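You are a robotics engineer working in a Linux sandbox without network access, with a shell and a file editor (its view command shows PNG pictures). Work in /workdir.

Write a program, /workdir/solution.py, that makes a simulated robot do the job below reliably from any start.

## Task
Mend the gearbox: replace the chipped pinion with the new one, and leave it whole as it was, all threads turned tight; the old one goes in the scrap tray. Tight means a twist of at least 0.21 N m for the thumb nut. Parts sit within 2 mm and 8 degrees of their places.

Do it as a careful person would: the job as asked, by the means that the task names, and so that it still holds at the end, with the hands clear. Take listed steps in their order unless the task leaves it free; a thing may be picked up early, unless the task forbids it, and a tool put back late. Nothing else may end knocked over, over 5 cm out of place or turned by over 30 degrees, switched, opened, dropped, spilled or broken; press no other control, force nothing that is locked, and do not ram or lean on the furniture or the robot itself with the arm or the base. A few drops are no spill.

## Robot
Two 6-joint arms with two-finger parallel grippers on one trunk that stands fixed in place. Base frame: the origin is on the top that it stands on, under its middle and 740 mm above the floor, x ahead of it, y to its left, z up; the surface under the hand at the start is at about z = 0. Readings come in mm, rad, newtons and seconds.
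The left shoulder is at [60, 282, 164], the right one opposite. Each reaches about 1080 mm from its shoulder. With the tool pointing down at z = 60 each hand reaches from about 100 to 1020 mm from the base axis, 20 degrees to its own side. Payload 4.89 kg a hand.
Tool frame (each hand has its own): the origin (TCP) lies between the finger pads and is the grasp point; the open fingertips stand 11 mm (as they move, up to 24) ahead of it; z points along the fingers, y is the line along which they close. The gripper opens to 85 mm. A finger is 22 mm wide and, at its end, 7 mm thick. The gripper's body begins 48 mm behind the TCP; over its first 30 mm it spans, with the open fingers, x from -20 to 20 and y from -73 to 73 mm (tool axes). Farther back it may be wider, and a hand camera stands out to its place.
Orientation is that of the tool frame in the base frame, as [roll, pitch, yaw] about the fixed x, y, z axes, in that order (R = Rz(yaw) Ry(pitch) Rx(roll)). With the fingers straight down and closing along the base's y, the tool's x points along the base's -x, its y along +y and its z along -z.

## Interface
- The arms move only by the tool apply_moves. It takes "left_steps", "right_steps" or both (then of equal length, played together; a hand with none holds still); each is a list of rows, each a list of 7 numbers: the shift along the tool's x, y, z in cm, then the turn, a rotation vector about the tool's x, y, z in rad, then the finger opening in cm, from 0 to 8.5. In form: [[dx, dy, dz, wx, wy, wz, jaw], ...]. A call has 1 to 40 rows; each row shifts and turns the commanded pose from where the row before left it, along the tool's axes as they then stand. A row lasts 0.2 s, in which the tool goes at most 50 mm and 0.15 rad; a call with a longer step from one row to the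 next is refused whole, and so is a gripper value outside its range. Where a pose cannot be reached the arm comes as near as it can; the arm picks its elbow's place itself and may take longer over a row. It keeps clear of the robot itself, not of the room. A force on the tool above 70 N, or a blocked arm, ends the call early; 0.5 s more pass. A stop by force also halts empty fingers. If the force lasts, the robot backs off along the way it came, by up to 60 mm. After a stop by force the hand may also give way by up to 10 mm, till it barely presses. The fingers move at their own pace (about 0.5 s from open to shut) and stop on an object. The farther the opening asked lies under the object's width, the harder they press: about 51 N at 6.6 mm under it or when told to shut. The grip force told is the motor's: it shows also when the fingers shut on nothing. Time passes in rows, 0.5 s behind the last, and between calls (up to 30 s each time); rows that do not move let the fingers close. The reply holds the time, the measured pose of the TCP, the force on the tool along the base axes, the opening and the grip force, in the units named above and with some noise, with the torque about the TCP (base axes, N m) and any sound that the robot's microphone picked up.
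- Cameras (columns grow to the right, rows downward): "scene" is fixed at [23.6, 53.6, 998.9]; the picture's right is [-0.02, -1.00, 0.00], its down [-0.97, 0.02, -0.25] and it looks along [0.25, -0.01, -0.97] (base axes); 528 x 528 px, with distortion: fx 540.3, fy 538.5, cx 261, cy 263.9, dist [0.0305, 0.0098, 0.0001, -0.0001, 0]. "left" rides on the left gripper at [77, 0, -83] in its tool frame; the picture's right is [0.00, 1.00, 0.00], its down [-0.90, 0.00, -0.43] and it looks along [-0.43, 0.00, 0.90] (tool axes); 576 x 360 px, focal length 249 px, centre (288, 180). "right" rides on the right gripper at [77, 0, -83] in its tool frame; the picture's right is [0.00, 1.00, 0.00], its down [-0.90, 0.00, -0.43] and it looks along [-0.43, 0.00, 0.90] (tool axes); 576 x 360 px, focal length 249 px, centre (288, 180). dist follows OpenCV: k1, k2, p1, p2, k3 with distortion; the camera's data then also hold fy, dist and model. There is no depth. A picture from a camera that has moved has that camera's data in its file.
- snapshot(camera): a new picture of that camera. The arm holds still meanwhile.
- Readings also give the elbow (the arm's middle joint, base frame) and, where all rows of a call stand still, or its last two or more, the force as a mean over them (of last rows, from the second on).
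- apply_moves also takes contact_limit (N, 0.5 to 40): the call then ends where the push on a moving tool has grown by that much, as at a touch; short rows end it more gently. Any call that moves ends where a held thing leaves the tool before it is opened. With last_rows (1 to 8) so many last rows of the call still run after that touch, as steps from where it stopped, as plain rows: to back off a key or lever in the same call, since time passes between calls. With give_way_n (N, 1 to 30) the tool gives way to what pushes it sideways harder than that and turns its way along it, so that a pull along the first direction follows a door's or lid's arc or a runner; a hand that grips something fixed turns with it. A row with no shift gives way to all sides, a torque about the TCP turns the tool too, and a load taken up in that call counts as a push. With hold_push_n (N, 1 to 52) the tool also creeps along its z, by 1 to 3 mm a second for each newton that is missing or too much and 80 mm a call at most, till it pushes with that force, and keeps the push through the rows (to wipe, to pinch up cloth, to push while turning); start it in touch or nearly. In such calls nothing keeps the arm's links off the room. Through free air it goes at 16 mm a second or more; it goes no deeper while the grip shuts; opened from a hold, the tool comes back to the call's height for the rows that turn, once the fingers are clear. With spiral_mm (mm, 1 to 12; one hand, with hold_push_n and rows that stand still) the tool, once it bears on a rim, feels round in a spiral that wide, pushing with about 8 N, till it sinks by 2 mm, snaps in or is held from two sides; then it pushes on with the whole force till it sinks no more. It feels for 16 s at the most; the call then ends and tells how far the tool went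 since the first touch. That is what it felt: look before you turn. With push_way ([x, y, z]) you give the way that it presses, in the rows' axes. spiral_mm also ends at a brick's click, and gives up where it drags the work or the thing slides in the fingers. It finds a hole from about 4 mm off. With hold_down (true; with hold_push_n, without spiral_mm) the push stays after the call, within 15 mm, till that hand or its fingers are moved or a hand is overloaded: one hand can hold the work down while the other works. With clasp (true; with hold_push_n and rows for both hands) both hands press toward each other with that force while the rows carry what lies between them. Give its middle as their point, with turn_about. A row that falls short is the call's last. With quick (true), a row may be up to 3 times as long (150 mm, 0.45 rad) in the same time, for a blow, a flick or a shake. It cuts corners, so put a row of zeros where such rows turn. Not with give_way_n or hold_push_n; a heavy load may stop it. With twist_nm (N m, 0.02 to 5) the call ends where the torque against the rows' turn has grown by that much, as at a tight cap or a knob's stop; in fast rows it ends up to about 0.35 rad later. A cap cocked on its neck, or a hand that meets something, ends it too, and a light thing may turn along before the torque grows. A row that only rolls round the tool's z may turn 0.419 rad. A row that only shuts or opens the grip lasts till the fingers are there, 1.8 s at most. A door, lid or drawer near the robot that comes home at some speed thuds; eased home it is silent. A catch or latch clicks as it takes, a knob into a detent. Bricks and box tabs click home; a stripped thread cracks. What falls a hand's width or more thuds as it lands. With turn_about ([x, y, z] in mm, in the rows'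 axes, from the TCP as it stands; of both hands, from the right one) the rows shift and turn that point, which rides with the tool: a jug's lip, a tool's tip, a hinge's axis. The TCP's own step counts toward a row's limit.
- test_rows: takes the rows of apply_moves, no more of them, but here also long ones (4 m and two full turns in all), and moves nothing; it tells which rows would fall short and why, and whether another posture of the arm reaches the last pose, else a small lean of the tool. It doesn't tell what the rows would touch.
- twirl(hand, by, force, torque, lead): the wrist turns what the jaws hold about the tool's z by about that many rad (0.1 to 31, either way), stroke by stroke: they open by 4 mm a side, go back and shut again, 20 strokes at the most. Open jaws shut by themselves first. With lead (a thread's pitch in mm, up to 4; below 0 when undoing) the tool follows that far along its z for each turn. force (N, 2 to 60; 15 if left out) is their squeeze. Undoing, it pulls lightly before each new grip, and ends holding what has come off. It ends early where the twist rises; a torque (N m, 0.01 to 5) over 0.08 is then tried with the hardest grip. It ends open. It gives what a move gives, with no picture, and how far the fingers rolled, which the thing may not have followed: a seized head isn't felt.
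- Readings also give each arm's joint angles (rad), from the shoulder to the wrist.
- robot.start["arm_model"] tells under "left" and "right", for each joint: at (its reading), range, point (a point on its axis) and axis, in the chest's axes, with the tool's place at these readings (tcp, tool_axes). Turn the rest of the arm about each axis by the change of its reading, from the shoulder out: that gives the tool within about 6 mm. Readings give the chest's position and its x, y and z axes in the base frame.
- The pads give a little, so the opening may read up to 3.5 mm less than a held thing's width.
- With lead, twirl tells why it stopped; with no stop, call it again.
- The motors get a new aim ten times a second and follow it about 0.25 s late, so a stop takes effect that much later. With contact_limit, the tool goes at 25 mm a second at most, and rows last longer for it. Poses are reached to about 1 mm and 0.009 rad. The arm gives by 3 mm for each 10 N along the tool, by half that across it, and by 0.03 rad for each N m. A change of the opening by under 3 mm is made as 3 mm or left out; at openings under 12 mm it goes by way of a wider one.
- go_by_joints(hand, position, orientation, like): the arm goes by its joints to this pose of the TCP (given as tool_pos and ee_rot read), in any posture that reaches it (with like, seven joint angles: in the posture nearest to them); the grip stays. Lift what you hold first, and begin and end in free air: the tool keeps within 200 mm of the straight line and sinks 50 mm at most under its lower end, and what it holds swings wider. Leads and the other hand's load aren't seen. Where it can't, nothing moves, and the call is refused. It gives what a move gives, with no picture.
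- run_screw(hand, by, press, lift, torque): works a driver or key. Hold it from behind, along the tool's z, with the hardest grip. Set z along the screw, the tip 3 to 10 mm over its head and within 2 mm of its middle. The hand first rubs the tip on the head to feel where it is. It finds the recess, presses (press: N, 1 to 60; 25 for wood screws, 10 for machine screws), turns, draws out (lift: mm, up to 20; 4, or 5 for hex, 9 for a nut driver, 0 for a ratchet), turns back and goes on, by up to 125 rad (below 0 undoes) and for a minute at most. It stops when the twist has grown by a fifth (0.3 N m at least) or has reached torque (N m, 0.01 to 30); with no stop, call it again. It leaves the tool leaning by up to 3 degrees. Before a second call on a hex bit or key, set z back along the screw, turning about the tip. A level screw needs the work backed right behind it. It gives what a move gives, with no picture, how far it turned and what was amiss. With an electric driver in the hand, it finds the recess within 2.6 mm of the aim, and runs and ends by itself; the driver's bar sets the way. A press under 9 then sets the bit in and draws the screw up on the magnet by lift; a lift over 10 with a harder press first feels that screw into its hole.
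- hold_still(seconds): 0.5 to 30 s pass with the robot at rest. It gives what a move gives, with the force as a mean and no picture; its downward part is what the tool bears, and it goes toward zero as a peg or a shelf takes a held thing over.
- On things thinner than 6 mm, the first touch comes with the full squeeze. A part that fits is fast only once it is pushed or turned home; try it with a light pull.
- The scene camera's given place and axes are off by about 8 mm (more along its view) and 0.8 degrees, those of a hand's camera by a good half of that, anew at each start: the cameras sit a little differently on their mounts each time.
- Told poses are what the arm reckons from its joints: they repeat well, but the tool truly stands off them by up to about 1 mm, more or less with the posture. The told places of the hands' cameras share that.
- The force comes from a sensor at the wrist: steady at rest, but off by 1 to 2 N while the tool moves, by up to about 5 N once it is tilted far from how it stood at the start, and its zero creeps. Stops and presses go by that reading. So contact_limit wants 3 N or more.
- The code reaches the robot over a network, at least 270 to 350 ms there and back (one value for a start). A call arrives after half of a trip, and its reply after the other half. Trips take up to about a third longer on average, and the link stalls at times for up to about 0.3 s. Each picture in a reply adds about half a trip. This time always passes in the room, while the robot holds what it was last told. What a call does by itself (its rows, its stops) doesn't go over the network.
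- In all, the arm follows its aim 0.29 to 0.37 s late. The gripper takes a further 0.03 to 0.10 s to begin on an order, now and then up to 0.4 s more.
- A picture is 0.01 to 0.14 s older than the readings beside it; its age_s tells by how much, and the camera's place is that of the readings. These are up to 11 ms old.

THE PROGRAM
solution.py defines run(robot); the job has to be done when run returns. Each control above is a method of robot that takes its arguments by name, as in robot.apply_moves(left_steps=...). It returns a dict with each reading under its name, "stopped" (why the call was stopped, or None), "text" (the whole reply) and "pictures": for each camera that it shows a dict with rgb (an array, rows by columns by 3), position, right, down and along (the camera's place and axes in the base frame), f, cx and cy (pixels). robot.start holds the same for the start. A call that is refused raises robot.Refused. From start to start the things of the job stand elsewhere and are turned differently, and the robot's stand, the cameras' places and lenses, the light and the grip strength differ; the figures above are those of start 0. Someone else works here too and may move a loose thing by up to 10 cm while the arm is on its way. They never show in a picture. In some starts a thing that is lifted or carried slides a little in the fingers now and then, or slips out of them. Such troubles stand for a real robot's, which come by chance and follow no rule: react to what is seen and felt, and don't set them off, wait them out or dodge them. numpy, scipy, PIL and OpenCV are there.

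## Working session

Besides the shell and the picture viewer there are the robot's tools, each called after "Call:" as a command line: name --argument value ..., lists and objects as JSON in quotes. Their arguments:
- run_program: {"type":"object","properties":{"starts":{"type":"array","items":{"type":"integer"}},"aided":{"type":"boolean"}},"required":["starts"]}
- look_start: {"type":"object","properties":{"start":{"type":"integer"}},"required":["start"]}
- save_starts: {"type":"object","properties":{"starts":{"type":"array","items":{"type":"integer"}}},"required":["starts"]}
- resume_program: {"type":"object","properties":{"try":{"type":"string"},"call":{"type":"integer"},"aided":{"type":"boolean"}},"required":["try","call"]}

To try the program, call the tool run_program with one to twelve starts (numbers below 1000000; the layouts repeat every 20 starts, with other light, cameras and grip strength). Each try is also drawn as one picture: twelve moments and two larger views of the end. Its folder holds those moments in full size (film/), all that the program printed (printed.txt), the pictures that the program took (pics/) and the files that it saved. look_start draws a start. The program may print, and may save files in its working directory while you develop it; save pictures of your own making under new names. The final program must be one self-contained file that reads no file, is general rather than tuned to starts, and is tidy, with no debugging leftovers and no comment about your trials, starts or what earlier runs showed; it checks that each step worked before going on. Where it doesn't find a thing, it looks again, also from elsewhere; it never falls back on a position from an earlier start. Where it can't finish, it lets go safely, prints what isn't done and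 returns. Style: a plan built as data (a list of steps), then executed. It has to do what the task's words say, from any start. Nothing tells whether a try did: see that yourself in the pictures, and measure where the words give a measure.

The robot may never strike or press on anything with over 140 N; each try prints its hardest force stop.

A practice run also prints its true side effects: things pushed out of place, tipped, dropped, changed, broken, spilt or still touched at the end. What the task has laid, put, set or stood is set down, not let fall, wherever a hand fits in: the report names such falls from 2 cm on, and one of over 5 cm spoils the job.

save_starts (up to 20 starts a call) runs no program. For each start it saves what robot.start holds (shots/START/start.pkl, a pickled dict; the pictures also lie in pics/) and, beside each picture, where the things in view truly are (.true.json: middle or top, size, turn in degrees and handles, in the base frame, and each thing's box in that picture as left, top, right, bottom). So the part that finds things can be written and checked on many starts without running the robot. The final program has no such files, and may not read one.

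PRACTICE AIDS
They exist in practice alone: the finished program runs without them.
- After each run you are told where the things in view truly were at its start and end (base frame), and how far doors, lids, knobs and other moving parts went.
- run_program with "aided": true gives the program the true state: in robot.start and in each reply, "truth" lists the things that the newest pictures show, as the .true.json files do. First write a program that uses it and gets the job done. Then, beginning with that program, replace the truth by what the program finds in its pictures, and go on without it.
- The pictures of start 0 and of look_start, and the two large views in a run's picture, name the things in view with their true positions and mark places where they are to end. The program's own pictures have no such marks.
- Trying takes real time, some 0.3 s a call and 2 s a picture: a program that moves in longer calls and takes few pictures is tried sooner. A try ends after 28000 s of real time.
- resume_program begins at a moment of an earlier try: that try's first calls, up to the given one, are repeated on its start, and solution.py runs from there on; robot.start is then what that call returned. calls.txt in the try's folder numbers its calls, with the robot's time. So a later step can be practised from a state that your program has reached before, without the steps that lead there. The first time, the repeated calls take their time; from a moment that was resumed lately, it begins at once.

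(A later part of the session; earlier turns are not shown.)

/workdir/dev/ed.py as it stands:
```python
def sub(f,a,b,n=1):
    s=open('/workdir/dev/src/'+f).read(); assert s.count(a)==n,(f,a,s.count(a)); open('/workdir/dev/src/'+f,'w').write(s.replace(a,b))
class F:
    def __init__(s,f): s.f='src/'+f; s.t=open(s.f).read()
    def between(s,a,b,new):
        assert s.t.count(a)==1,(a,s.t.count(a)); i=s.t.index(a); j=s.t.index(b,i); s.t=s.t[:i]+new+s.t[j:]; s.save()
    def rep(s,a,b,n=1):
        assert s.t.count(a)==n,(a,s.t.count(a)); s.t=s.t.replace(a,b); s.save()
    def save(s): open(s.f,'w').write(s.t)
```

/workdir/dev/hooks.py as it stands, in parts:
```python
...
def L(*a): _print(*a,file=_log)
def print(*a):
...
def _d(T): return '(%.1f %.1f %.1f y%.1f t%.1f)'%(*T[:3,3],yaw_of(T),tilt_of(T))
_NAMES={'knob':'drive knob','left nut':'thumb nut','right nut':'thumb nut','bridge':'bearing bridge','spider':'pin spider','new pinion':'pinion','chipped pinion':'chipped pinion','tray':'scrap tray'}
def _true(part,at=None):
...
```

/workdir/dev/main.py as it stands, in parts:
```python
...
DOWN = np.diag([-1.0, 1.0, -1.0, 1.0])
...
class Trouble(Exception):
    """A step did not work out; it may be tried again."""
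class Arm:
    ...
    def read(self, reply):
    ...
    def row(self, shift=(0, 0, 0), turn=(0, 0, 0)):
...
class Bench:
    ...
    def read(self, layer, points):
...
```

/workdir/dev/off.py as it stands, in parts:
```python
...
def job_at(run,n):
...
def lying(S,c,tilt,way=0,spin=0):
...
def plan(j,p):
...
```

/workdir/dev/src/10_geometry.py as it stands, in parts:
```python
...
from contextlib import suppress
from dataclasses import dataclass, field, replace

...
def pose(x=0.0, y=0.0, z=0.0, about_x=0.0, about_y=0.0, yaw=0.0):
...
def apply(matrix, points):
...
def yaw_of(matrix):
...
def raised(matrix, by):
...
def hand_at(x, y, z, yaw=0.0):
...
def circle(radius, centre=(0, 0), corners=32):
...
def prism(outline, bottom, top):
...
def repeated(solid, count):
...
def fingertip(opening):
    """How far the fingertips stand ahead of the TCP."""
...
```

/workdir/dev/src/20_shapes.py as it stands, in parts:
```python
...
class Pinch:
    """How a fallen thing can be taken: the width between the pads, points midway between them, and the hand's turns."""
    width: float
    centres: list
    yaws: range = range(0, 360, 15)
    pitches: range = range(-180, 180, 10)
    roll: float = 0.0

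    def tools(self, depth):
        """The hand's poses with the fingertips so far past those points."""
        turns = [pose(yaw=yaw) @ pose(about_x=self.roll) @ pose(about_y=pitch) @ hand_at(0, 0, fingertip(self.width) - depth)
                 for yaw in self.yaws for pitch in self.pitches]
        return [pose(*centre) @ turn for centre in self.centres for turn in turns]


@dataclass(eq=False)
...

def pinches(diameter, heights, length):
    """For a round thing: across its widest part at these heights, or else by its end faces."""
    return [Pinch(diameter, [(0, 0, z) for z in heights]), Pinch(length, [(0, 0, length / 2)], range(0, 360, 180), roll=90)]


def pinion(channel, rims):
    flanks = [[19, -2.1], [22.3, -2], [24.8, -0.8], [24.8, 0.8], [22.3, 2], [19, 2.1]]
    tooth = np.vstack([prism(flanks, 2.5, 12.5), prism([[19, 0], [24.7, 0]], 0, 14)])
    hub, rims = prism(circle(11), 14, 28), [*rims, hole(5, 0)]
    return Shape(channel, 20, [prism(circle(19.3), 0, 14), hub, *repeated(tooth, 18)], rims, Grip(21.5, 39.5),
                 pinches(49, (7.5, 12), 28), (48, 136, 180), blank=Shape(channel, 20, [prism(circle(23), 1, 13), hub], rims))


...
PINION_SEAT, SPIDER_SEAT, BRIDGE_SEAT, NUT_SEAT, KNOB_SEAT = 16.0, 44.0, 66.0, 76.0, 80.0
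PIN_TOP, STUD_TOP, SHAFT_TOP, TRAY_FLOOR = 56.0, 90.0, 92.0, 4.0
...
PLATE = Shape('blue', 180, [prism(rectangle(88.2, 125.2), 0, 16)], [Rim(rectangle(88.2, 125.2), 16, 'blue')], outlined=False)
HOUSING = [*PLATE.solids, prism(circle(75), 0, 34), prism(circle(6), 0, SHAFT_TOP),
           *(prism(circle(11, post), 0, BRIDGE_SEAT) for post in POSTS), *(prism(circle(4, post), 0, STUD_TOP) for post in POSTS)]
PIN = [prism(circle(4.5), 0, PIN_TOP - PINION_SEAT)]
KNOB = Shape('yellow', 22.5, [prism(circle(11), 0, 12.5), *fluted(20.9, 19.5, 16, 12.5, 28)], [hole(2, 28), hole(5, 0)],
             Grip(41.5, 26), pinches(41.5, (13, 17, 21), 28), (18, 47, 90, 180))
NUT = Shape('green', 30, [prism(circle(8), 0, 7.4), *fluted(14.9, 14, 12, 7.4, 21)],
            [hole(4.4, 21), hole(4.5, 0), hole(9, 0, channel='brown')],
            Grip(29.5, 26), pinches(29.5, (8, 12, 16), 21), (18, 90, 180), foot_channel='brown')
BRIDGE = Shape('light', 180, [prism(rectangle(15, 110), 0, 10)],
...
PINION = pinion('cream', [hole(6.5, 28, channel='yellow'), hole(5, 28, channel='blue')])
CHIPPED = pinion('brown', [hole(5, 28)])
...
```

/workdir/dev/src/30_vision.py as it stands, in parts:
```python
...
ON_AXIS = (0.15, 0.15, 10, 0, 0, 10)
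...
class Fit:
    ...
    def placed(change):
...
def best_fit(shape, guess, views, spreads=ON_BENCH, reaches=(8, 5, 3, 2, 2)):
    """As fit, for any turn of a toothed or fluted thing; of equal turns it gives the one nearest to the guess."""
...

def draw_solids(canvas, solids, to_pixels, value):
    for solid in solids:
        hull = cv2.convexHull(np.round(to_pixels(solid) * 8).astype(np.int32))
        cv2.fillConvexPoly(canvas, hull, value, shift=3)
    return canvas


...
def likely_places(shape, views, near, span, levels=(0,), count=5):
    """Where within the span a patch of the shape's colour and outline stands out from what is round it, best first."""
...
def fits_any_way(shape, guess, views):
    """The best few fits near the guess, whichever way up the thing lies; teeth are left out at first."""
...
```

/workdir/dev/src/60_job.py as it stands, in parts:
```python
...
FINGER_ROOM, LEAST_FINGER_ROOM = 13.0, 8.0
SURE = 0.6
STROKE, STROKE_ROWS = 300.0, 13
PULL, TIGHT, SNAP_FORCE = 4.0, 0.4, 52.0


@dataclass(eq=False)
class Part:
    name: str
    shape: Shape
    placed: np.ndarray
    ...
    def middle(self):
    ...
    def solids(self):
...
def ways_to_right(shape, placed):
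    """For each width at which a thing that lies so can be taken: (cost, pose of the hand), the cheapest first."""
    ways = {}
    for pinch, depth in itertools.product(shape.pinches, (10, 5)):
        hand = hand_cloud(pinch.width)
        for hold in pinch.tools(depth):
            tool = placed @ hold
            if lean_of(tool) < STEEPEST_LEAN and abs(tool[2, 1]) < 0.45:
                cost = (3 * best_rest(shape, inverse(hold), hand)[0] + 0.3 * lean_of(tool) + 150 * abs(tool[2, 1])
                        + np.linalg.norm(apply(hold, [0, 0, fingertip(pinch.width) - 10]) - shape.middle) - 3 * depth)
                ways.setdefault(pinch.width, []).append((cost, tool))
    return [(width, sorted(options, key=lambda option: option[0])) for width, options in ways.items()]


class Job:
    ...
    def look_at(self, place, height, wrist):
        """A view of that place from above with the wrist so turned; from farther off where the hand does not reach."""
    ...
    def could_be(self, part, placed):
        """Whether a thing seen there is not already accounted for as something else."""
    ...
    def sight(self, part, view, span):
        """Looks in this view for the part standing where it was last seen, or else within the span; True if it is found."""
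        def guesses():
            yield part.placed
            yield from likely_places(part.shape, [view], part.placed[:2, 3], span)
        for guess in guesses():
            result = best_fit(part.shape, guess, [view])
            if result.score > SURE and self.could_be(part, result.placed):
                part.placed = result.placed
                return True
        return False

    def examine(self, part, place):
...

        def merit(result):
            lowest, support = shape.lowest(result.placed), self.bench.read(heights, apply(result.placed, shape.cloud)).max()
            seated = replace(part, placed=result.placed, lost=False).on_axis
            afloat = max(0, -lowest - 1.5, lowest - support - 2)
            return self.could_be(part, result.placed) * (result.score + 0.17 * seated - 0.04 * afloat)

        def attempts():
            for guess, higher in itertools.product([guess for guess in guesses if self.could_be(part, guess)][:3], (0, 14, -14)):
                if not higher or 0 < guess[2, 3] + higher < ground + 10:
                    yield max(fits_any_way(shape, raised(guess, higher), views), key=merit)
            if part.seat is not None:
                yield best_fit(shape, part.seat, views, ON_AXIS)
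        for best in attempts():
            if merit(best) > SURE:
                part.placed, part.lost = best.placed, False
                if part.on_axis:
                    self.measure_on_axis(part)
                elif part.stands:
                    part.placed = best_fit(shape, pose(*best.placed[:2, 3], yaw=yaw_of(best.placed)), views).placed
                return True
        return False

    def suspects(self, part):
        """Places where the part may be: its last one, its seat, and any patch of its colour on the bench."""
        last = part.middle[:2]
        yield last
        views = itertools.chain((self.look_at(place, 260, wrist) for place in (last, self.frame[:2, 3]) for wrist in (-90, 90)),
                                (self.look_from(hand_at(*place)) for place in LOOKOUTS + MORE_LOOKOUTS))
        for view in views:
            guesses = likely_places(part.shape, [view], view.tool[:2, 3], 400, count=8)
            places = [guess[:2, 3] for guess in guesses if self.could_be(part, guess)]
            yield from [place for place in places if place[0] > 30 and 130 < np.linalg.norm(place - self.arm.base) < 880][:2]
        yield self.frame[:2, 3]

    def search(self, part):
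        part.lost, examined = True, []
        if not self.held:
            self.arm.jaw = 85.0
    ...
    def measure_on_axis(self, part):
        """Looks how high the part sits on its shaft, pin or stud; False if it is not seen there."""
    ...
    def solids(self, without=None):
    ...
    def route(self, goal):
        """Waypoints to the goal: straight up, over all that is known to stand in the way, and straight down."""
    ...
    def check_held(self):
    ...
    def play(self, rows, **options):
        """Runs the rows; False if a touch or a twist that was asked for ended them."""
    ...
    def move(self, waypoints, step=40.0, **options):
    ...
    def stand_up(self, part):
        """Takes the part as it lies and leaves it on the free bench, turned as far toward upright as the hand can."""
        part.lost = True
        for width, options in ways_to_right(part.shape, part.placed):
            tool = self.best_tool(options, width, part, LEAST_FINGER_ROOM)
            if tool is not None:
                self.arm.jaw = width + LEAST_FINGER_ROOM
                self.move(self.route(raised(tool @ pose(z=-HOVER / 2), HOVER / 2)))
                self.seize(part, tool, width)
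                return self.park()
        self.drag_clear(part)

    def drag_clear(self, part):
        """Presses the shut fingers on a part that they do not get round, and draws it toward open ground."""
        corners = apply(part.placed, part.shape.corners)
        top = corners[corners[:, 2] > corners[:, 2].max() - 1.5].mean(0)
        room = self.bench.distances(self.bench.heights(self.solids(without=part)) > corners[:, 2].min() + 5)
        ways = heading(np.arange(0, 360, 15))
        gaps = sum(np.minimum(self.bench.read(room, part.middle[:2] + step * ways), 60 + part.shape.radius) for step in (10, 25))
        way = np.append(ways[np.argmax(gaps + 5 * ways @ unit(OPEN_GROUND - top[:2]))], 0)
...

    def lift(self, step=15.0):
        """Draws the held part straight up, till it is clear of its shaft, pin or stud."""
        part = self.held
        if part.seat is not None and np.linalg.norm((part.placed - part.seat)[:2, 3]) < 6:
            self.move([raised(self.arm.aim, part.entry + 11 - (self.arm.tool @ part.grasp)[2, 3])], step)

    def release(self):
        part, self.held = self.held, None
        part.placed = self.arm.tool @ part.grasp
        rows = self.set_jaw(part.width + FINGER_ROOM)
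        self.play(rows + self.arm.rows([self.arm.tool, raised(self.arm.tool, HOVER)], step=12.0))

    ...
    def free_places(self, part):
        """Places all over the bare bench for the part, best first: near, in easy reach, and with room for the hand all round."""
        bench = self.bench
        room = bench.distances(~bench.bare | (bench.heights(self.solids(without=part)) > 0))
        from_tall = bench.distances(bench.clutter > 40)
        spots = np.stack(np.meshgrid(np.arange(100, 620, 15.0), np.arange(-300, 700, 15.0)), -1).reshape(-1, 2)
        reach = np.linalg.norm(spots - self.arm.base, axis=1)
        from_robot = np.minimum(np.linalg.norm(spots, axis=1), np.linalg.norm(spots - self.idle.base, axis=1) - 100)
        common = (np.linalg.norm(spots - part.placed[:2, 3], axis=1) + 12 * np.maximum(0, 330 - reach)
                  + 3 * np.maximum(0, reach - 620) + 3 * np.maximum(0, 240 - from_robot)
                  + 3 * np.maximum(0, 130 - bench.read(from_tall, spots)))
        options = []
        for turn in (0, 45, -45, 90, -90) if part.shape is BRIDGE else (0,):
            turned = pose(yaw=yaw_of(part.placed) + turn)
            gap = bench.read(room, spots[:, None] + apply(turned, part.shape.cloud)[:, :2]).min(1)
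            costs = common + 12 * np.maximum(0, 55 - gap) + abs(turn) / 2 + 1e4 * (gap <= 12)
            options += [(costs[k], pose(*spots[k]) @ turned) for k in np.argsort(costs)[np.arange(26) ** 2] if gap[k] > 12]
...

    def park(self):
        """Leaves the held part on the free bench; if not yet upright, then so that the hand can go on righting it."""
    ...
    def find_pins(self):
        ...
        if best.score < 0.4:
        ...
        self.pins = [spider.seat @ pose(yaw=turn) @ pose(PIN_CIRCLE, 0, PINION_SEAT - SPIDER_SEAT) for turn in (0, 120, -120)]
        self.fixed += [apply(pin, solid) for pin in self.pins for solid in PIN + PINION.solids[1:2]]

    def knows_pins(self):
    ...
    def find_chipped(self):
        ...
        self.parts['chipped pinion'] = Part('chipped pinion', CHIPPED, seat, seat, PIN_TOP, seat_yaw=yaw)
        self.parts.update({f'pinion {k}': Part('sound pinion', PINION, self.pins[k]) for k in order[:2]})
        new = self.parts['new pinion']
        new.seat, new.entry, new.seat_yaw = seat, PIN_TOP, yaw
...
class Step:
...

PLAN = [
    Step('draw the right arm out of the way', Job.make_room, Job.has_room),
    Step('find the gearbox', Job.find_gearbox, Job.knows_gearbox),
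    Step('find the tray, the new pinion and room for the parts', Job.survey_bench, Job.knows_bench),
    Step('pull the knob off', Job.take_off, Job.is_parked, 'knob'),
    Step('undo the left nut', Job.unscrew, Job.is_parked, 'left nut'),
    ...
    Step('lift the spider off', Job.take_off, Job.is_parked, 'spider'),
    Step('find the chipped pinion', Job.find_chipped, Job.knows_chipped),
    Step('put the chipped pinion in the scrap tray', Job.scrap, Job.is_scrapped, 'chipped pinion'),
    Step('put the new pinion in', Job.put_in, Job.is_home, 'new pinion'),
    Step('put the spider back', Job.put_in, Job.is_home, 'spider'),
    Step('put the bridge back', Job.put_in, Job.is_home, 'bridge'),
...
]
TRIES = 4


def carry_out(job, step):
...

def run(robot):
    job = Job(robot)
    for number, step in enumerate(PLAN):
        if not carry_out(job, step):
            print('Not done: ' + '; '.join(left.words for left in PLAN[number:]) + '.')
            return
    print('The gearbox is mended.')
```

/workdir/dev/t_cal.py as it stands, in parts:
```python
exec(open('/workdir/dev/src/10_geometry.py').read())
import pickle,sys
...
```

```bash
cd /workdir/dev; cp -r src src_023; cat > /tmp/e.py <<'EOF'
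from ed import *
f=F('20_shapes.py')
f.between('''    roll: float = 0.0

    def tools''','''

@dataclass(eq=False)
class Shape''','''    roll: float = 0.0
    depths: tuple = (10, 5)

    def tools(self, depth):
        """The hand's poses with the fingertips so far past those points, and the pads square on them or a little aside."""
        turns = [pose(yaw=yaw) @ pose(about_x=self.roll) @ pose(about_y=pitch) @ hand_at(aside, 0, fingertip(self.width) - depth)
                 for yaw in self.yaws for pitch in self.pitches for aside in (0, 6, -6)]
        return [pose(*centre) @ turn for centre in self.centres for turn in turns]
''')
f.between('def pinches(','\n\ndef pinion','''def pinches(diameter, heights, length, neck, neck_height):
    """For a round thing: across its widest part at these heights, or else by its end faces, or from the end of its neck."""
    along = 0 if neck_height > length / 2 else 180
    return [Pinch(diameter, [(0, 0, z) for z in heights]),
            Pinch(length, [(0, 0, length / 2)], range(0, 360, 180), roll=90, depths=(10, 5, 0)),
            Pinch(neck, [(0, 0, neck_height)], pitches=range(along - 10, along + 11, 10), depths=(5,))]
''')
f.rep("""                 pinches(49, (7.5, 12), 28), (48, 136, 180), blank=Shape(channel, 20, [prism(circle(23), 1, 13), hub], rims))""",
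"""                 pinches(49, (7.5, 12), 28, 21.5, 22), (48, 136, 180),
                 blank=Shape(channel, 20, [prism(circle(23), 1, 13), hub], rims))""")
f.rep("pinches(41.5, (13, 17, 21), 28)","pinches(41.5, (13, 17, 21, 25), 28, 22, 4.5)")
f.rep("pinches(29.5, (8, 12, 16), 21), (18, 90, 180)","pinches(29.5, (8, 12, 16, 20.5), 21, 16, 0), (18, 90, 180)")
f.rep("HOUSING = [*PLATE.solids, prism(circle(75), 0, 34), prism(circle(6), 0, SHAFT_TOP),",
"RING = repeated(prism([[57, -15.3], [75, -20.1], [75, 20.1], [57, 15.3]], 0, 34), 12)\nHOUSING = [*PLATE.solids, *RING, prism(circle(60), 0, 30), prism(circle(6), 0, SHAFT_TOP),")
f=F('30_vision.py')
f.rep('''def draw_solids(''','''def first_good(results, merit, enough):
    """The first of the results that has merit enough, or else the best."""
    seen = []
    for result in results:
        seen.append(result)
        if merit(result) > enough:
            break
    return max(seen, key=merit)


def draw_solids(''')
f=F('60_job.py')
f.rep("""    for pinch, depth in itertools.product(shape.pinches, (10, 5)):
""","""    for pinch, depth in ((pinch, depth) for pinch in shape.pinches for depth in pinch.depths):
""")
f.between("""        for guess in guesses():
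            result = best_fit(part.shape, guess, [view])""","    def suspects",'''
        def merit(result):
            return self.could_be(part, result.placed) * (result.score + HIDDEN * bool(self.held))
        best = first_good((best_fit(part.shape, guess, [view]) for guess in guesses()), merit, CERTAIN)
        if merit(best) > SURE:
            part.placed = best.placed
        return merit(best) > SURE

    def examine(self, part, place):
        """Looks closely from three sides whether the part lies about there, whichever way up; True if it does."""
        shape, heights = part.shape, self.bench.heights(self.solids(without=part), margin=3)
        views = [self.look_at(place, 135 + 0.7 * shape.radius, wrist) for wrist in (-120, 0, 120)]
        ground = self.bench.read(heights, place + np.vstack([circle(40), circle(90), [(0, 0)]])).max()
        guesses = likely_places(shape, views, place, 60 + shape.radius, np.arange(0, min(ground, SHAFT_TOP) + 6, 10))

        def merit(result):
            lowest, support = shape.lowest(result.placed), self.bench.read(heights, apply(result.placed, shape.cloud)).max()
            afloat = max(0, -lowest - 1.5, lowest - support - 2)
            inside = np.linalg.norm((result.placed - self.frame)[:2, 3]) < 60
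            return self.could_be(part, result.placed) * (result.score + HIDDEN * inside - 0.04 * afloat)

        def attempts():
            for guess, higher in itertools.product([guess for guess in guesses if self.could_be(part, guess)][:3], (0, 14, -14)):
                if not higher or 0 < guess[2, 3] + higher < ground + 10:
                    yield max(fits_any_way(shape, raised(guess, higher), views), key=merit)
            yield best_fit(shape, part.placed if part.seat is None else part.seat, views, ON_AXIS)
        best = first_good(attempts(), merit, CERTAIN)
        if merit(best) <= SURE:
            return False
        part.placed, part.lost = best.placed, False
        if part.on_axis:
            self.measure_on_axis(part)
        elif part.stands:
            part.placed = best_fit(shape, pose(*best.placed[:2, 3], yaw=yaw_of(best.placed)), views).placed
        return True

''')
f.rep("SURE = 0.6\n","CERTAIN, SURE, HIDDEN = 0.75, 0.6, 0.13\n")
f.rep("""                return self.park()
        self.drag_clear(part)
""",'''                return self.park()
        if self.is_buried(part):
            raise Trouble(f'the {part.name} has fallen into the gearbox')
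        self.drag_clear(part)

    def is_buried(self, part):
        """Whether the part is lost in the gearbox while that is not yet open."""
        return (part.lost and part.shape.round and self.parts['spider'].on_axis
                and np.linalg.norm(part.middle[:2] - self.frame[:2, 3]) < 100)
''')
f.between("    def lift(self","    def release",'''    def lift(self):
        """Draws the held part straight up, till it is clear of its shaft, pin or stud and nothing holds it back."""
        part = self.held
        if part.seat is None or np.linalg.norm((self.arm.tool @ part.grasp - part.seat)[:2, 3]) > 6:
            return
        self.move([raised(self.arm.aim, max(0, part.entry + 11 - (self.arm.tool @ part.grasp)[2, 3]))], step=15.0)
        while self.arm.force[2] < -7:
            if self.arm.force[2] < -HARDEST_PULL:
                raise Trouble(f'the {part.name} is stuck')
            self.move([raised(self.arm.aim, 3)])

''')
f.rep("PULL, TIGHT, SNAP_FORCE = 4.0, 0.4, 52.0","PULL, TIGHT, SNAP_FORCE, HARDEST_PULL = 4.0, 0.4, 52.0, 50.0")
f.rep("+ 3 * np.maximum(0, 240 - from_robot)","+ 6 * np.maximum(0, 240 - from_robot)")
f.rep("PLAN = [\n","LOOKING_ROUND = [\n")
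f.rep("    Step('pull the knob off'","]\nOPENING = [\n    Step('pull the knob off'")
f.rep("    Step('find the chipped pinion'","]\nMENDING = [\n    Step('find the chipped pinion'")
f.rep("    Step('put the spider back'","]\nCLOSING = [\n    Step('put the spider back'")
f.rep("]\nTRIES = 4\n","""]
PLAN = LOOKING_ROUND + OPENING + MENDING + CLOSING
TRIES = 4


def digging_out(job, name, steps):
    \"\"\"The steps that remain once this part has fallen into the gearbox: open that, fetch the part out, and go on.\"\"\"
    opening = [step for step in OPENING if (job.parts[step.part].on_axis if step.part else not step.check(job))]
    fetching = Step(f'fetch the {name} out of the gearbox', Job.take_off, Job.is_parked, name)
    return [*opening, fetching, *(step for step in steps if step not in OPENING + CLOSING), *CLOSING]
""")
f.t=f.t[:f.t.index("def run(robot):")]+'''def run(robot):
    job, steps = Job(robot), PLAN
    while steps:
        step = steps[0]
        if carry_out(job, step):
            steps = steps[1:]
        elif step.part and job.is_buried(job.parts[step.part]):
            steps = digging_out(job, step.part, steps)
        else:
            print('Not done: ' + '; '.join(left.words for left in steps) + '.')
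            return
    print('The gearbox is mended.')
'''; f.save()
sub('10_geometry.py',"from dataclasses import dataclass, field, replace","from dataclasses import dataclass, field")
EOF
PYTHONPATH=. python3 /tmp/e.py; ./build.sh; cat > t23.py <<'EOF'
exec(open('/workdir/dev/off.py').read())
def at(j,name,local,z,tilt,way=0):
    p=j.parts[name]; c=apply(j.pins[0]@pose(-37.5),[*local,0]); T=lying(p.shape,c,tilt,way); p.placed=raised(T,z); p.lost=False; return p
j=job_at('023_start49',98); gap=(41*.5,41*.866)
for name,z,tilt,way in [('knob',17.5,0,0),('knob',30,180,0),('knob',22,47,0),('knob',24,90,60),('left nut',16,0,0),('left nut',16,180,0),('left nut',16,90,60),('left nut',16,90,150),('left nut',16,46,0)]:
    keep=j.parts[name].placed; p=at(j,name,gap,z,tilt,way); print(name,tilt,plan(j,p)); p.placed=keep
p=j.parts['chipped pinion']
for c,z,tilt,way in [((312,84),16,0,0),((311,85),18,22,0),((311,85),18,22,90),((311,85),18,22,200),((311,85),16,180,0),((311,85),22,140,0)]:
    p.placed=raised(lying(CHIPPED,c,tilt,way),z); print('chipped',tilt,plan(j,p))
EOF
python3 t23.py; sed -i "s/^  C=.*/  C=[('023_start49',n,'chipped pinion') for n in (113,125,139,151,163,199)]+[('022_start23',113,'chipped pinion'),('022_start21',211,'chipped pinion'),('022_start21',223,'chipped pinion'),('022_start30',430,'knob')]/" t21.py; python3 t21.py
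```

```text
1497 main.py
knob 0 w42 lean-10 tip [ 3.4  5.9 21.1] -> tilt 0 lean-10 fall -0.0 at [565. 345.] 6.2s
knob 180 w42 lean-20 tip [-4.5  7.8 20.3] -> tilt 98 lean+62 fall -0.0 at [367.  578.1] 8.2s
knob 47 w42 lean+19 tip [-2.6  0.7 17.7] -> tilt 0 lean-30 fall -0.0 at [550. 585.] 2.9s
knob 90 w42 lean+10 tip [ 4.9 -0.  25.9] -> tilt 47 lean+53 fall 0.0 at [438.9 639.9] 4.1s
left nut 0 DRAG 7.0s
left nut 180 DRAG 7.1s
left nut 90 DRAG 2.6s
left nut 90 DRAG 1.9s
left nut 46 DRAG 2.9s
chipped 0 DRAG 4.3s
chipped 22 w22 lean+22 tip [ 0.  0. 17.] -> tilt 0 lean-0 fall -0.0 at [310. -45.] 4.2s
chipped 22 w22 lean+16 tip [-3.6 -3.6 16. ] -> tilt 0 lean-10 fall -0.0 at [ 340. -210.] 4.1s
chipped 22 w22 lean-22 tip [-3.   5.2 17. ] -> tilt 0 lean-0 fall -0.0 at [460. 450.] 4.1s
chipped 180 DRAG 4.0s
chipped 140 DRAG 2.0s
(('023_start49', 113, 'chipped pinion'), False, array([268.6,  32.8,  14. ]), 0, 5)
(('023_start49', 125, 'chipped pinion'), True, array([311.3,  85.5,  38.3]), 22, 5)
(('023_start49', 139, 'chipped pinion'), True, array([312.3,  83.7,  29.6]), 1, 5)
(('023_start49', 151, 'chipped pinion'), False, array([311.3,  85.4,  38.3]), 22, 7)
(('023_start49', 163, 'chipped pinion'), False, array([311.3,  85.4,  38.3]), 22, 5)
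(('023_start49', 199, 'chipped pinion'), True, array([312.3,  83.8,  29.7]), 1, 5)
(('022_start23', 113, 'chipped pinion'), True, array([281.,  88.,  30.]), 0, 6)
(('022_start21', 211, 'chipped pinion'), True, array([166.1,  40.6,  41. ]), 32, 5)
(('022_start21', 223, 'chipped pinion'), False, array([185. ,  73.6,  14. ]), 0, 10)
(('022_start30', 430, 'knob'), True, array([323.1,  87.1,  31.7]), 1, 11)
```

```bash
cd /workdir/dev; cat > /tmp/e.py <<'EOF'
from ed import *
f=F('60_job.py')
f.rep("""        self.fixed += [apply(pin, solid) for pin in self.pins for solid in PIN + PINION.solids[1:2]]
""","""        self.fixed += [apply(pin, PIN) for pin in self.pins]
        self.parts.update({f'pinion {k}': Part('pinion', PINION, pin) for k, pin in enumerate(self.pins)})
""")
f.rep("""        self.parts.update({f'pinion {k}': Part('sound pinion', PINION, self.pins[k]) for k in order[:2]})
""","""        del self.parts[f'pinion {order[2]}']
""")
sub('20_shapes.py',"PIN = [prism(circle(4.5), 0, PIN_TOP - PINION_SEAT)]","PIN = prism(circle(4.5), 0, PIN_TOP - PINION_SEAT)")
EOF
PYTHONPATH=. python3 /tmp/e.py; ./build.sh; sed -i "s/^j=job_at('023_start49',98);/j=job_at('023_start49',98); j.fixed=j.fixed[:-6]+j.fixed[-6::2];/" t23.py; python3 t23.py | tail -6
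cat > x4.py <<'EOF'

# ---- deliberate straight drops above the gearbox
_mv=Job.move; _R={}
def _move(self,waypoints,step=40.0,**o):
    if 'rng' not in _R: _R['rng']=np.random.default_rng(int(abs(self.robot.start['left_tool_pos'][0]*1000+self.robot.start['right_tool_pos'][1]*77))+SEED); _R['done']=set()
    rng=_R['rng']; p=self.held
    if p and step==32.0 and not p.lost and _S['step'] not in _R['done'] and not _S['step'].startswith('fetch'):
        _R['done'].add(_S['step'])
        W=[self.arm.aim]
        for w in waypoints:
            if w is not None: W+=self.arm.between(W[-1],w,4.0)
        near=[k for k,w in enumerate(W) if np.linalg.norm(w[:2,3]-self.frame[:2,3])<115 and np.linalg.norm(w[:2,3]-p.seat[:2,3])>5]
        if near and rng.random()<P_DROP.get(p.name,0.25):
            t=W[rng.choice(near)]
            _mv(self,self.route(t),step); self.arm.jaw=p.width+12; v=rng.uniform(-5,5,2)
            self.arm.play([self.arm.row((*v,0))]*2+[self.arm.row()]*3); L('DROPPED',p.name,_d(t@DOWN)); _S['quiet']=1
            self.arm.stopped='left the tool'; self.check_held()
    return _mv(self,waypoints,step,**o)
Job.move=_move
P_DROP,SEED={'knob':.5,'chipped pinion':.7,'new pinion':.7,'spider':.4,'bridge':.3},0
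EOF
sed -i "s/^_NAMES={/_NAMES={'pinion':'pinion',/" hooks.py; ./build.sh hooks.py x4.py
```

```text
1498 main.py
chipped 0 DRAG 3.9s
chipped 22 w22 lean+22 tip [ 0.  0. 17.] -> tilt 0 lean-0 fall -0.0 at [310. -45.] 4.0s
chipped 22 w22 lean+16 tip [-3.6 -3.6 16. ] -> tilt 0 lean-10 fall -0.0 at [ 340. -210.] 4.1s
chipped 22 w22 lean-22 tip [-3.   5.2 17. ] -> tilt 0 lean-0 fall -0.0 at [460. 450.] 4.1s
chipped 180 DRAG 4.0s
chipped 140 DRAG 2.0s
1498 main.py
```

Call:
run_program --starts '[45,47,32,33,34,35,36,37]' --aided true

```text
start 45: the program ran to its end; ended at 1271 s after 513 calls; force stops 0; side effects: none; picture: runs/024_start45/film.png
truly, at the start (base frame, mm): ring gear middle [300.0, 120.0, 25.0], turned -90.0 degrees; sun gear middle [300.0, 120.0, 49.0], turned -90.0 degrees; pinion middle [219.0, -68.0, 14.0], turned -150.0 degrees; pinion middle [338.0, 120.0, 30.0], turned 10.0 degrees; pinion middle [281.0, 152.0, 30.0], turned 130.0 degrees; pin spider middle [309.0, 120.0, 54.0], turned -90.0 degrees; bearing bridge middle [300.0, 120.0, 71.0], turned -90.0 degrees; thumb nut middle [300.0, 215.0, 87.0], turned -90.0 degrees; thumb nut middle [300.0, 25.0, 87.0], turned -90.0 degrees; drive knob middle [300.0, 120.0, 94.0], turned -90.0 degrees; chipped pinion middle [281.0, 87.0, 30.0], turned -110.0 degrees; scrap tray top [211.0, -215.0, 4.0], turned -86.0 degrees; gearbox leaflet middle [566.0, 124.0, 133.0], turned -87.0 degrees; circlip carton middle [710.0, -210.0, 30.0], turned -86.0 degrees; grease carton middle [710.0, -325.0, 26.0], turned -91.0 degrees; shim carton middle [710.0, 450.0, 22.0], turned -96.0 degrees
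truly, at the end (base frame, mm): ring gear middle [300.0, 120.0, 25.0], turned -90.0 degrees; sun gear middle [300.0, 120.0, 49.0], turned -89.0 degrees; pinion middle [281.0, 87.0, 30.0], turned 30.0 degrees; pinion middle [338.0, 120.0, 30.0], turned 10.0 degrees; pinion middle [281.0, 153.0, 30.0], turned 130.0 degrees; pin spider middle [296.0, 111.0, 54.0], turned 150.0 degrees; bearing bridge middle [300.0, 119.0, 71.0], turned 90.0 degrees; thumb nut middle [300.0, 215.0, 87.0], turned 125.0 degrees; thumb nut middle [300.0, 25.0, 87.0], turned 122.0 degrees; drive knob middle [300.0, 120.0, 94.0], turned -23.0 degrees; chipped pinion middle [211.0, -215.0, 18.0], turned -141.0 degrees; scrap tray top [211.0, -215.0, 4.0], turned -86.0 degrees; gearbox leaflet middle [566.0, 124.0, 133.0], turned -87.0 degrees; scrap tray middle [211.0, -215.0, 15.0], turned -86.0 degrees
[1271] The gearbox is mended.

start 47: the program ran to its end; ended at 1322 s after 484 calls; force stops 0; side effects: none; picture: runs/024_start47/film.png
truly, at the start (base frame, mm): ring gear middle [300.0, 120.0, 25.0], turned -90.0 degrees; pinion middle [137.0, -100.0, 14.0], turned -140.0 degrees; pinion middle [338.0, 120.0, 30.0], turned 10.0 degrees; pinion middle [281.0, 152.0, 30.0], turned 130.0 degrees; pin spider middle [309.0, 120.0, 54.0], turned -90.0 degrees; bearing bridge middle [300.0, 120.0, 71.0], turned -90.0 degrees; thumb nut middle [300.0, 215.0, 87.0], turned -90.0 degrees; thumb nut middle [300.0, 25.0, 87.0], turned -90.0 degrees; drive knob middle [300.0, 120.0, 94.0], turned -90.0 degrees; chipped pinion middle [281.0, 88.0, 30.0], turned -110.0 degrees; gearbox leaflet middle [606.0, 159.0, 133.0], turned -103.0 degrees; shim carton middle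 [710.0, 450.0, 22.0], turned -96.0 degrees; circlip carton middle [710.0, -210.0, 30.0], turned -86.0 degrees; scrap tray middle [356.0, -158.0, 15.0], turned -67.0 degrees; seal carton middle [710.0, 565.0, 26.0], turned -91.0 degrees; grease carton middle [710.0, -325.0, 26.0], turned -91.0 degrees
truly, at the end (base frame, mm): ring gear middle [300.0, 120.0, 25.0], turned -90.0 degrees; sun gear middle [300.0, 120.0, 49.0], turned -91.0 degrees; pinion middle [281.0, 87.0, 30.0], turned -150.0 degrees; pinion middle [337.0, 120.0, 30.0], turned 11.0 degrees; pinion middle [281.0, 152.0, 30.0], turned 130.0 degrees; pin spider middle [295.0, 128.0, 54.0], turned 30.0 degrees; bearing bridge middle [300.0, 120.0, 71.0], turned -90.0 degrees; thumb nut middle [300.0, 215.0, 87.0], turned 123.0 degrees; thumb nut middle [300.0, 25.0, 87.0], turned 123.0 degrees; drive knob middle [300.0, 120.0, 94.0], turned 157.0 degrees; chipped pinion middle [355.0, -158.0, 18.0], turned 178.0 degrees; scrap tray top [356.0, -158.0, 4.0], turned -67.0 degrees; gearbox leaflet middle [606.0, 159.0, 133.0], turned -103.0 degrees; scrap tray middle [356.0, -158.0, 15.0], turned -67.0 degrees
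[1321] The gearbox is mended.

start 32: the program ran to its end; ended at 1460 s after 517 calls; force stops 0; side effects: none; picture: runs/024_start32/film.png
truly, at the start (base frame, mm): ring gear middle [250.0, 120.0, 25.0], turned -90.0 degrees; pinion middle [222.0, -65.0, 14.0], turned -67.0 degrees; pinion middle [288.0, 120.0, 30.0], turned 10.0 degrees; pinion middle [231.0, 152.0, 30.0], turned 130.0 degrees; pin spider middle [259.0, 120.0, 54.0], turned -90.0 degrees; bearing bridge middle [250.0, 120.0, 71.0], turned -90.0 degrees; thumb nut middle [250.0, 215.0, 87.0], turned -90.0 degrees; thumb nut middle [250.0, 25.0, 87.0], turned -90.0 degrees; drive knob middle [250.0, 120.0, 94.0], turned -90.0 degrees; chipped pinion middle [231.0, 87.0, 30.0], turned -110.0 degrees; scrap tray top [297.0, -228.0, 4.0], turned -104.0 degrees; shim carton middle [660.0, 450.0, 22.0], turned -96.0 degrees; circlip carton middle [660.0, -210.0, 30.0], turned -86.0 degrees; seal carton middle [660.0, 565.0, 26.0], turned -91.0 degrees; gearbox leaflet middle [522.0, 104.0, 133.0], turned -104.0 degrees; grease carton middle [660.0, -325.0, 26.0], turned -91.0 degrees
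truly, at the end (base frame, mm): ring gear middle [250.0, 120.0, 25.0], turned -90.0 degrees; sun gear middle [250.0, 120.0, 49.0], turned -90.0 degrees; pinion middle [231.0, 87.0, 30.0], turned -51.0 degrees; pinion middle [287.0, 120.0, 30.0], turned 10.0 degrees; pinion middle [231.0, 153.0, 30.0], turned 130.0 degrees; pin spider middle [260.0, 120.0, 54.0], turned -90.0 degrees; bearing bridge middle [251.0, 121.0, 71.0], turned -90.0 degrees; thumb nut middle [250.0, 215.0, 87.0], turned -30.0 degrees; thumb nut middle [250.0, 25.0, 87.0], turned -46.0 degrees; drive knob middle [250.0, 120.0, 94.0], turned -157.0 degrees; chipped pinion middle [297.0, -226.0, 18.0], turned -174.0 degrees; scrap tray top [297.0, -228.0, 4.0], turned -104.0 degrees; gearbox leaflet middle [522.0, 104.0, 133.0], turned -104.0 degrees; scrap tray middle [297.0, -228.0, 15.0], turned -104.0 degrees
[782] Could not put the knob back: the knob has fallen into the gearbox.
[820] Could not put the knob back: the knob has fallen into the gearbox.
[858] Could not put the knob back: the knob has fallen into the gearbox.
[1460] The gearbox is mended.

start 33: the program ran to its end; ended at 861 s after 387 calls; force stops 1, the hardest at 243 N; side effects: gear nut on the floor; picture: runs/024_start33/film.png
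truly, at the start (base frame, mm): ring gear middle [300.0, 120.0, 25.0], turned -90.0 degrees; sun gear middle [300.0, 120.0, 49.0], turned -90.0 degrees; pinion middle [300.0, -70.0, 14.0], turned 13.0 degrees; pinion middle [338.0, 120.0, 30.0], turned 10.0 degrees; pinion middle [281.0, 152.0, 30.0], turned 130.0 degrees; pin spider middle [309.0, 120.0, 54.0], turned -90.0 degrees; bearing bridge middle [300.0, 120.0, 71.0], turned -90.0 degrees; thumb nut middle [300.0, 215.0, 87.0], turned -90.0 degrees; thumb nut middle [300.0, 25.0, 87.0], turned -90.0 degrees; drive knob middle [300.0, 120.0, 94.0], turned -90.0 degrees; chipped pinion middle [281.0, 88.0, 30.0], turned -110.0 degrees; gearbox leaflet middle [619.0, 144.0, 133.0], turned -105.0 degrees; circlip carton middle [710.0, -210.0, 30.0], turned -86.0 degrees; shim carton middle [710.0, 450.0, 22.0], turned -96.0 degrees; grease carton middle [710.0, -325.0, 26.0], turned -91.0 degrees; seal carton middle [710.0, 565.0, 26.0], turned -91.0 degrees
truly, at the end (base frame, mm): ring gear middle [300.0, 120.0, 25.0], turned -90.0 degrees; sun gear middle [300.0, 120.0, 49.0], turned -91.0 degrees; pinion middle [300.0, -70.0, 14.0], turned 13.0 degrees; pinion middle [338.0, 120.0, 30.0], turned 10.0 degrees; pinion middle [281.0, 152.0, 30.0], turned 130.0 degrees; pin spider middle [310.0, 120.0, 54.0], turned -90.0 degrees; bearing bridge middle [300.0, 120.0, 71.0], turned -90.0 degrees; thumb nut middle [300.0, 25.0, 87.0], turned -90.0 degrees; drive knob middle [505.0, 585.0, 14.0], turned 20.0 degrees; chipped pinion middle [281.0, 88.0, 30.0], turned -110.0 degrees; scrap tray top [159.0, -167.0, 4.0], turned -94.0 degrees; gearbox leaflet middle [625.0, 143.0, 133.0], turned -102.0 degrees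; scrap tray middle [159.0, -167.0, 15.0], turned -94.0 degrees
[496] Could not undo the left nut: the left nut is not to be seen.
[676] Could not undo the left nut: the left nut is not to be seen.
[857] Could not undo the left nut: the left nut is not to be seen.
[860] Not done: undo the left nut; undo the right nut; lift the bridge off; find the pins; lift the spider off; find the chipped pinion; put the chipped pinion in the scrap tray; put the new pinion in; put the spider back; put the bridge back; screw the left nut on; turn the left nut tight; screw the right nut on; turn the right nut tight; put the knob back; press the knob home; take the hand away.

start 34: the program ran to its end; ended at 1112 s after 448 calls; force stops 0; side effects: none; picture: runs/024_start34/film.png
truly, at the start (base frame, mm): ring gear middle [300.0, 70.0, 25.0], turned -90.0 degrees; sun gear middle [300.0, 70.0, 49.0], turned -90.0 degrees; pinion middle [349.0, -137.0, 14.0], turned -14.0 degrees; pinion middle [338.0, 70.0, 30.0], turned 10.0 degrees; pinion middle [281.0, 102.0, 30.0], turned 130.0 degrees; pin spider middle [309.0, 70.0, 54.0], turned -90.0 degrees; bearing bridge middle [300.0, 70.0, 71.0], turned -90.0 degrees; thumb nut middle [300.0, 165.0, 87.0], turned -90.0 degrees; thumb nut middle [300.0, -25.0, 87.0], turned -90.0 degrees; drive knob middle [300.0, 70.0, 94.0], turned -90.0 degrees; chipped pinion middle [281.0, 38.0, 30.0], turned -110.0 degrees; scrap tray top [173.0, -179.0, 4.0], turned -45.0 degrees; gearbox leaflet middle [541.0, 86.0, 133.0], turned -75.0 degrees; circlip carton middle [710.0, -260.0, 30.0], turned -86.0 degrees; shim carton middle [710.0, 400.0, 22.0], turned -96.0 degrees; grease carton middle [710.0, -375.0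, 26.0], turned -91.0 degrees
truly, at the end (base frame, mm): ring gear middle [300.0, 70.0, 25.0], turned -90.0 degrees; sun gear middle [300.0, 70.0, 49.0], turned -91.0 degrees; pinion middle [281.0, 37.0, 30.0], turned -28.0 degrees; pinion middle [337.0, 70.0, 30.0], turned 10.0 degrees; pinion middle [281.0, 103.0, 30.0], turned 130.0 degrees; pin spider middle [295.0, 62.0, 54.0], turned 150.0 degrees; bearing bridge middle [300.0, 71.0, 71.0], turned -90.0 degrees; thumb nut middle [300.0, 165.0, 87.0], turned 135.0 degrees; thumb nut middle [300.0, -25.0, 87.0], turned 121.0 degrees; drive knob middle [300.0, 70.0, 94.0], turned 179.0 degrees; chipped pinion middle [172.0, -179.0, 18.0], turned 85.0 degrees; scrap tray top [173.0, -180.0, 4.0], turned -45.0 degrees; gearbox leaflet middle [541.0, 86.0, 133.0], turned -75.0 degrees; scrap tray middle [173.0, -180.0, 15.0], turned -45.0 degrees
[1111] The gearbox is mended.

start 35: the program ran to its end; ended at 1299 s after 536 calls; force stops 0; side effects: none; picture: runs/024_start35/film.png
truly, at the start (base frame, mm): ring gear middle [300.0, 120.0, 25.0], turned -90.0 degrees; sun gear middle [300.0, 120.0, 49.0], turned -90.0 degrees; pinion middle [249.0, -33.0, 14.0], turned -18.0 degrees; pinion middle [338.0, 120.0, 30.0], turned 10.0 degrees; pinion middle [281.0, 152.0, 30.0], turned 130.0 degrees; pin spider middle [309.0, 120.0, 54.0], turned -90.0 degrees; bearing bridge middle [300.0, 120.0, 71.0], turned -90.0 degrees; thumb nut middle [300.0, 215.0, 87.0], turned -90.0 degrees; thumb nut middle [300.0, 25.0, 87.0], turned -90.0 degrees; drive knob middle [300.0, 120.0, 94.0], turned -90.0 degrees; chipped pinion middle [281.0, 88.0, 30.0], turned -110.0 degrees; scrap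 tray top [233.0, -180.0, 4.0], turned 163.0 degrees; gearbox leaflet middle [546.0, 158.0, 133.0], turned -73.0 degrees; circlip carton middle [710.0, -210.0, 30.0], turned -86.0 degrees; shim carton middle [710.0, 450.0, 22.0], turned -96.0 degrees; grease carton middle [710.0, -325.0, 26.0], turned -91.0 degrees
truly, at the end (base frame, mm): ring gear middle [300.0, 120.0, 25.0], turned -90.0 degrees; sun gear middle [300.0, 120.0, 49.0], turned -91.0 degrees; pinion middle [282.0, 88.0, 30.0], turned 31.0 degrees; pinion middle [337.0, 120.0, 30.0], turned 10.0 degrees; pinion middle [281.0, 153.0, 30.0], turned 131.0 degrees; pin spider middle [309.0, 120.0, 54.0], turned -90.0 degrees; bearing bridge middle [300.0, 119.0, 71.0], turned -90.0 degrees; thumb nut middle [300.0, 215.0, 87.0], turned -157.0 degrees; thumb nut middle [300.0, 25.0, 87.0], turned 92.0 degrees; drive knob middle [300.0, 120.0, 94.0], turned -68.0 degrees; chipped pinion middle [234.0, -179.0, 18.0], turned -177.0 degrees; scrap tray top [233.0, -180.0, 4.0], turned 163.0 degrees; gearbox leaflet middle [546.0, 158.0, 133.0], turned -73.0 degrees; scrap tray middle [233.0, -180.0, 15.0], turned 163.0 degrees
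[1298] The gearbox is mended.

start 36: the program ran to its end; ended at 774 s after 290 calls; force stops 0; side effects: none; picture: runs/024_start36/film.png
truly, at the start (base frame, mm): ring gear middle [300.0, 120.0, 25.0], turned -90.0 degrees; sun gear middle [300.0, 120.0, 49.0], turned -90.0 degrees; pinion middle [307.0, -75.0, 14.0], turned -57.0 degrees; pinion middle [338.0, 120.0, 30.0], turned 10.0 degrees; pinion middle [281.0, 152.0, 30.0], turned 130.0 degrees; pin spider middle [309.0, 120.0, 54.0], turned -90.0 degrees; bearing bridge middle [300.0, 120.0, 71.0], turned -90.0 degrees; thumb nut middle [300.0, 215.0, 87.0], turned -90.0 degrees; thumb nut middle [300.0, 25.0, 87.0], turned -90.0 degrees; drive knob middle [300.0, 120.0, 94.0], turned -90.0 degrees; chipped pinion middle [281.0, 87.0, 30.0], turned -110.0 degrees; scrap tray top [384.0, -211.0, 4.0], turned -56.0 degrees; gearbox leaflet middle [578.0, 103.0, 133.0], turned -82.0 degrees; circlip carton middle [710.0, -210.0, 30.0], turned -86.0 degrees; scrap tray middle [384.0, -211.0, 15.0], turned -56.0 degrees; grease carton middle [710.0, -325.0, 26.0], turned -91.0 degrees
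truly, at the end (base frame, mm): ring gear middle [300.0, 120.0, 25.0], turned -90.0 degrees; sun gear middle [300.0, 120.0, 49.0], turned -91.0 degrees; pinion middle [281.0, 87.0, 30.0], turned -90.0 degrees; pinion middle [338.0, 120.0, 30.0], turned 10.0 degrees; pinion middle [281.0, 153.0, 30.0], turned 130.0 degrees; pin spider middle [309.0, 120.0, 54.0], turned -90.0 degrees; bearing bridge middle [300.0, 119.0, 71.0], turned -90.0 degrees; thumb nut middle [300.0, 215.0, 87.0], turned 126.0 degrees; thumb nut middle [300.0, 25.0, 87.0], turned 123.0 degrees; drive knob middle [300.0, 120.0, 94.0], turned -91.0 degrees; chipped pinion middle [385.0, -211.0, 18.0], turned -171.0 degrees; scrap tray top [384.0, -211.0, 4.0], turned -56.0 degrees; gearbox leaflet middle [578.0, 103.0, 133.0], turned -82.0 degrees; scrap tray middle [384.0, -211.0, 15.0], turned -56.0 degrees
[774] The gearbox is mended.

start 37: the program ran to its end; ended at 653 s after 269 calls; force stops 0; side effects: gear nut on the floor; picture: runs/024_start37/film.png
truly, at the start (base frame, mm): ring gear middle [250.0, 70.0, 25.0], turned -90.0 degrees; sun gear middle [250.0, 70.0, 49.0], turned -90.0 degrees; pinion middle [297.0, -146.0, 14.0], turned 4.0 degrees; pinion middle [288.0, 70.0, 30.0], turned 10.0 degrees; pinion middle [231.0, 102.0, 30.0], turned 130.0 degrees; pin spider middle [259.0, 70.0, 54.0], turned -90.0 degrees; bearing bridge middle [250.0, 70.0, 71.0], turned -90.0 degrees; thumb nut middle [250.0, 165.0, 87.0], turned -90.0 degrees; thumb nut middle [250.0, -25.0, 87.0], turned -90.0 degrees; drive knob middle [250.0, 70.0, 94.0], turned -90.0 degrees; chipped pinion middle [231.0, 38.0, 30.0], turned -110.0 degrees; scrap tray top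 [163.0, -183.0, 4.0], turned -22.0 degrees; grease carton middle [660.0, -375.0, 26.0], turned -91.0 degrees; circlip carton middle [660.0, -260.0, 30.0], turned -86.0 degrees; gearbox leaflet middle [584.0, 26.0, 133.0], turned -78.0 degrees; shim carton middle [660.0, 400.0, 22.0], turned -96.0 degrees
truly, at the end (base frame, mm): ring gear middle [250.0, 70.0, 25.0], turned -90.0 degrees; sun gear middle [250.0, 70.0, 49.0], turned -89.0 degrees; pinion middle [297.0, -146.0, 14.0], turned 4.0 degrees; pinion middle [287.0, 70.0, 30.0], turned 10.0 degrees; pinion middle [231.0, 102.0, 30.0], turned 130.0 degrees; pin spider middle [259.0, 70.0, 54.0], turned -90.0 degrees; bearing bridge middle [250.0, 70.0, 71.0], turned -90.0 degrees; thumb nut middle [250.0, -25.0, 87.0], turned -90.0 degrees; drive knob middle [355.0, 269.0, 14.0], turned -90.0 degrees; chipped pinion middle [231.0, 38.0, 30.0], turned -110.0 degrees; scrap tray top [163.0, -183.0, 4.0], turned -22.0 degrees; scrap tray middle [163.0, -183.0, 15.0], turned -22.0 degrees; gearbox leaflet middle [584.0, 26.0, 133.0], turned -78.0 degrees
[305] Could not undo the left nut: the left nut is not to be seen.
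[477] Could not undo the left nut: the left nut is not to be seen.
[649] Could not undo the left nut: the left nut is not to be seen.
[653] Not done: undo the left nut; undo the right nut; lift the bridge off; find the pins; lift the spider off; find the chipped pinion; put the chipped pinion in the scrap tray; put the new pinion in; put the spider back; put the bridge back; screw the left nut on; turn the left nut tight; screw the right nut on; turn the right nut tight; put the knob back; press the knob home; take the hand away.
```

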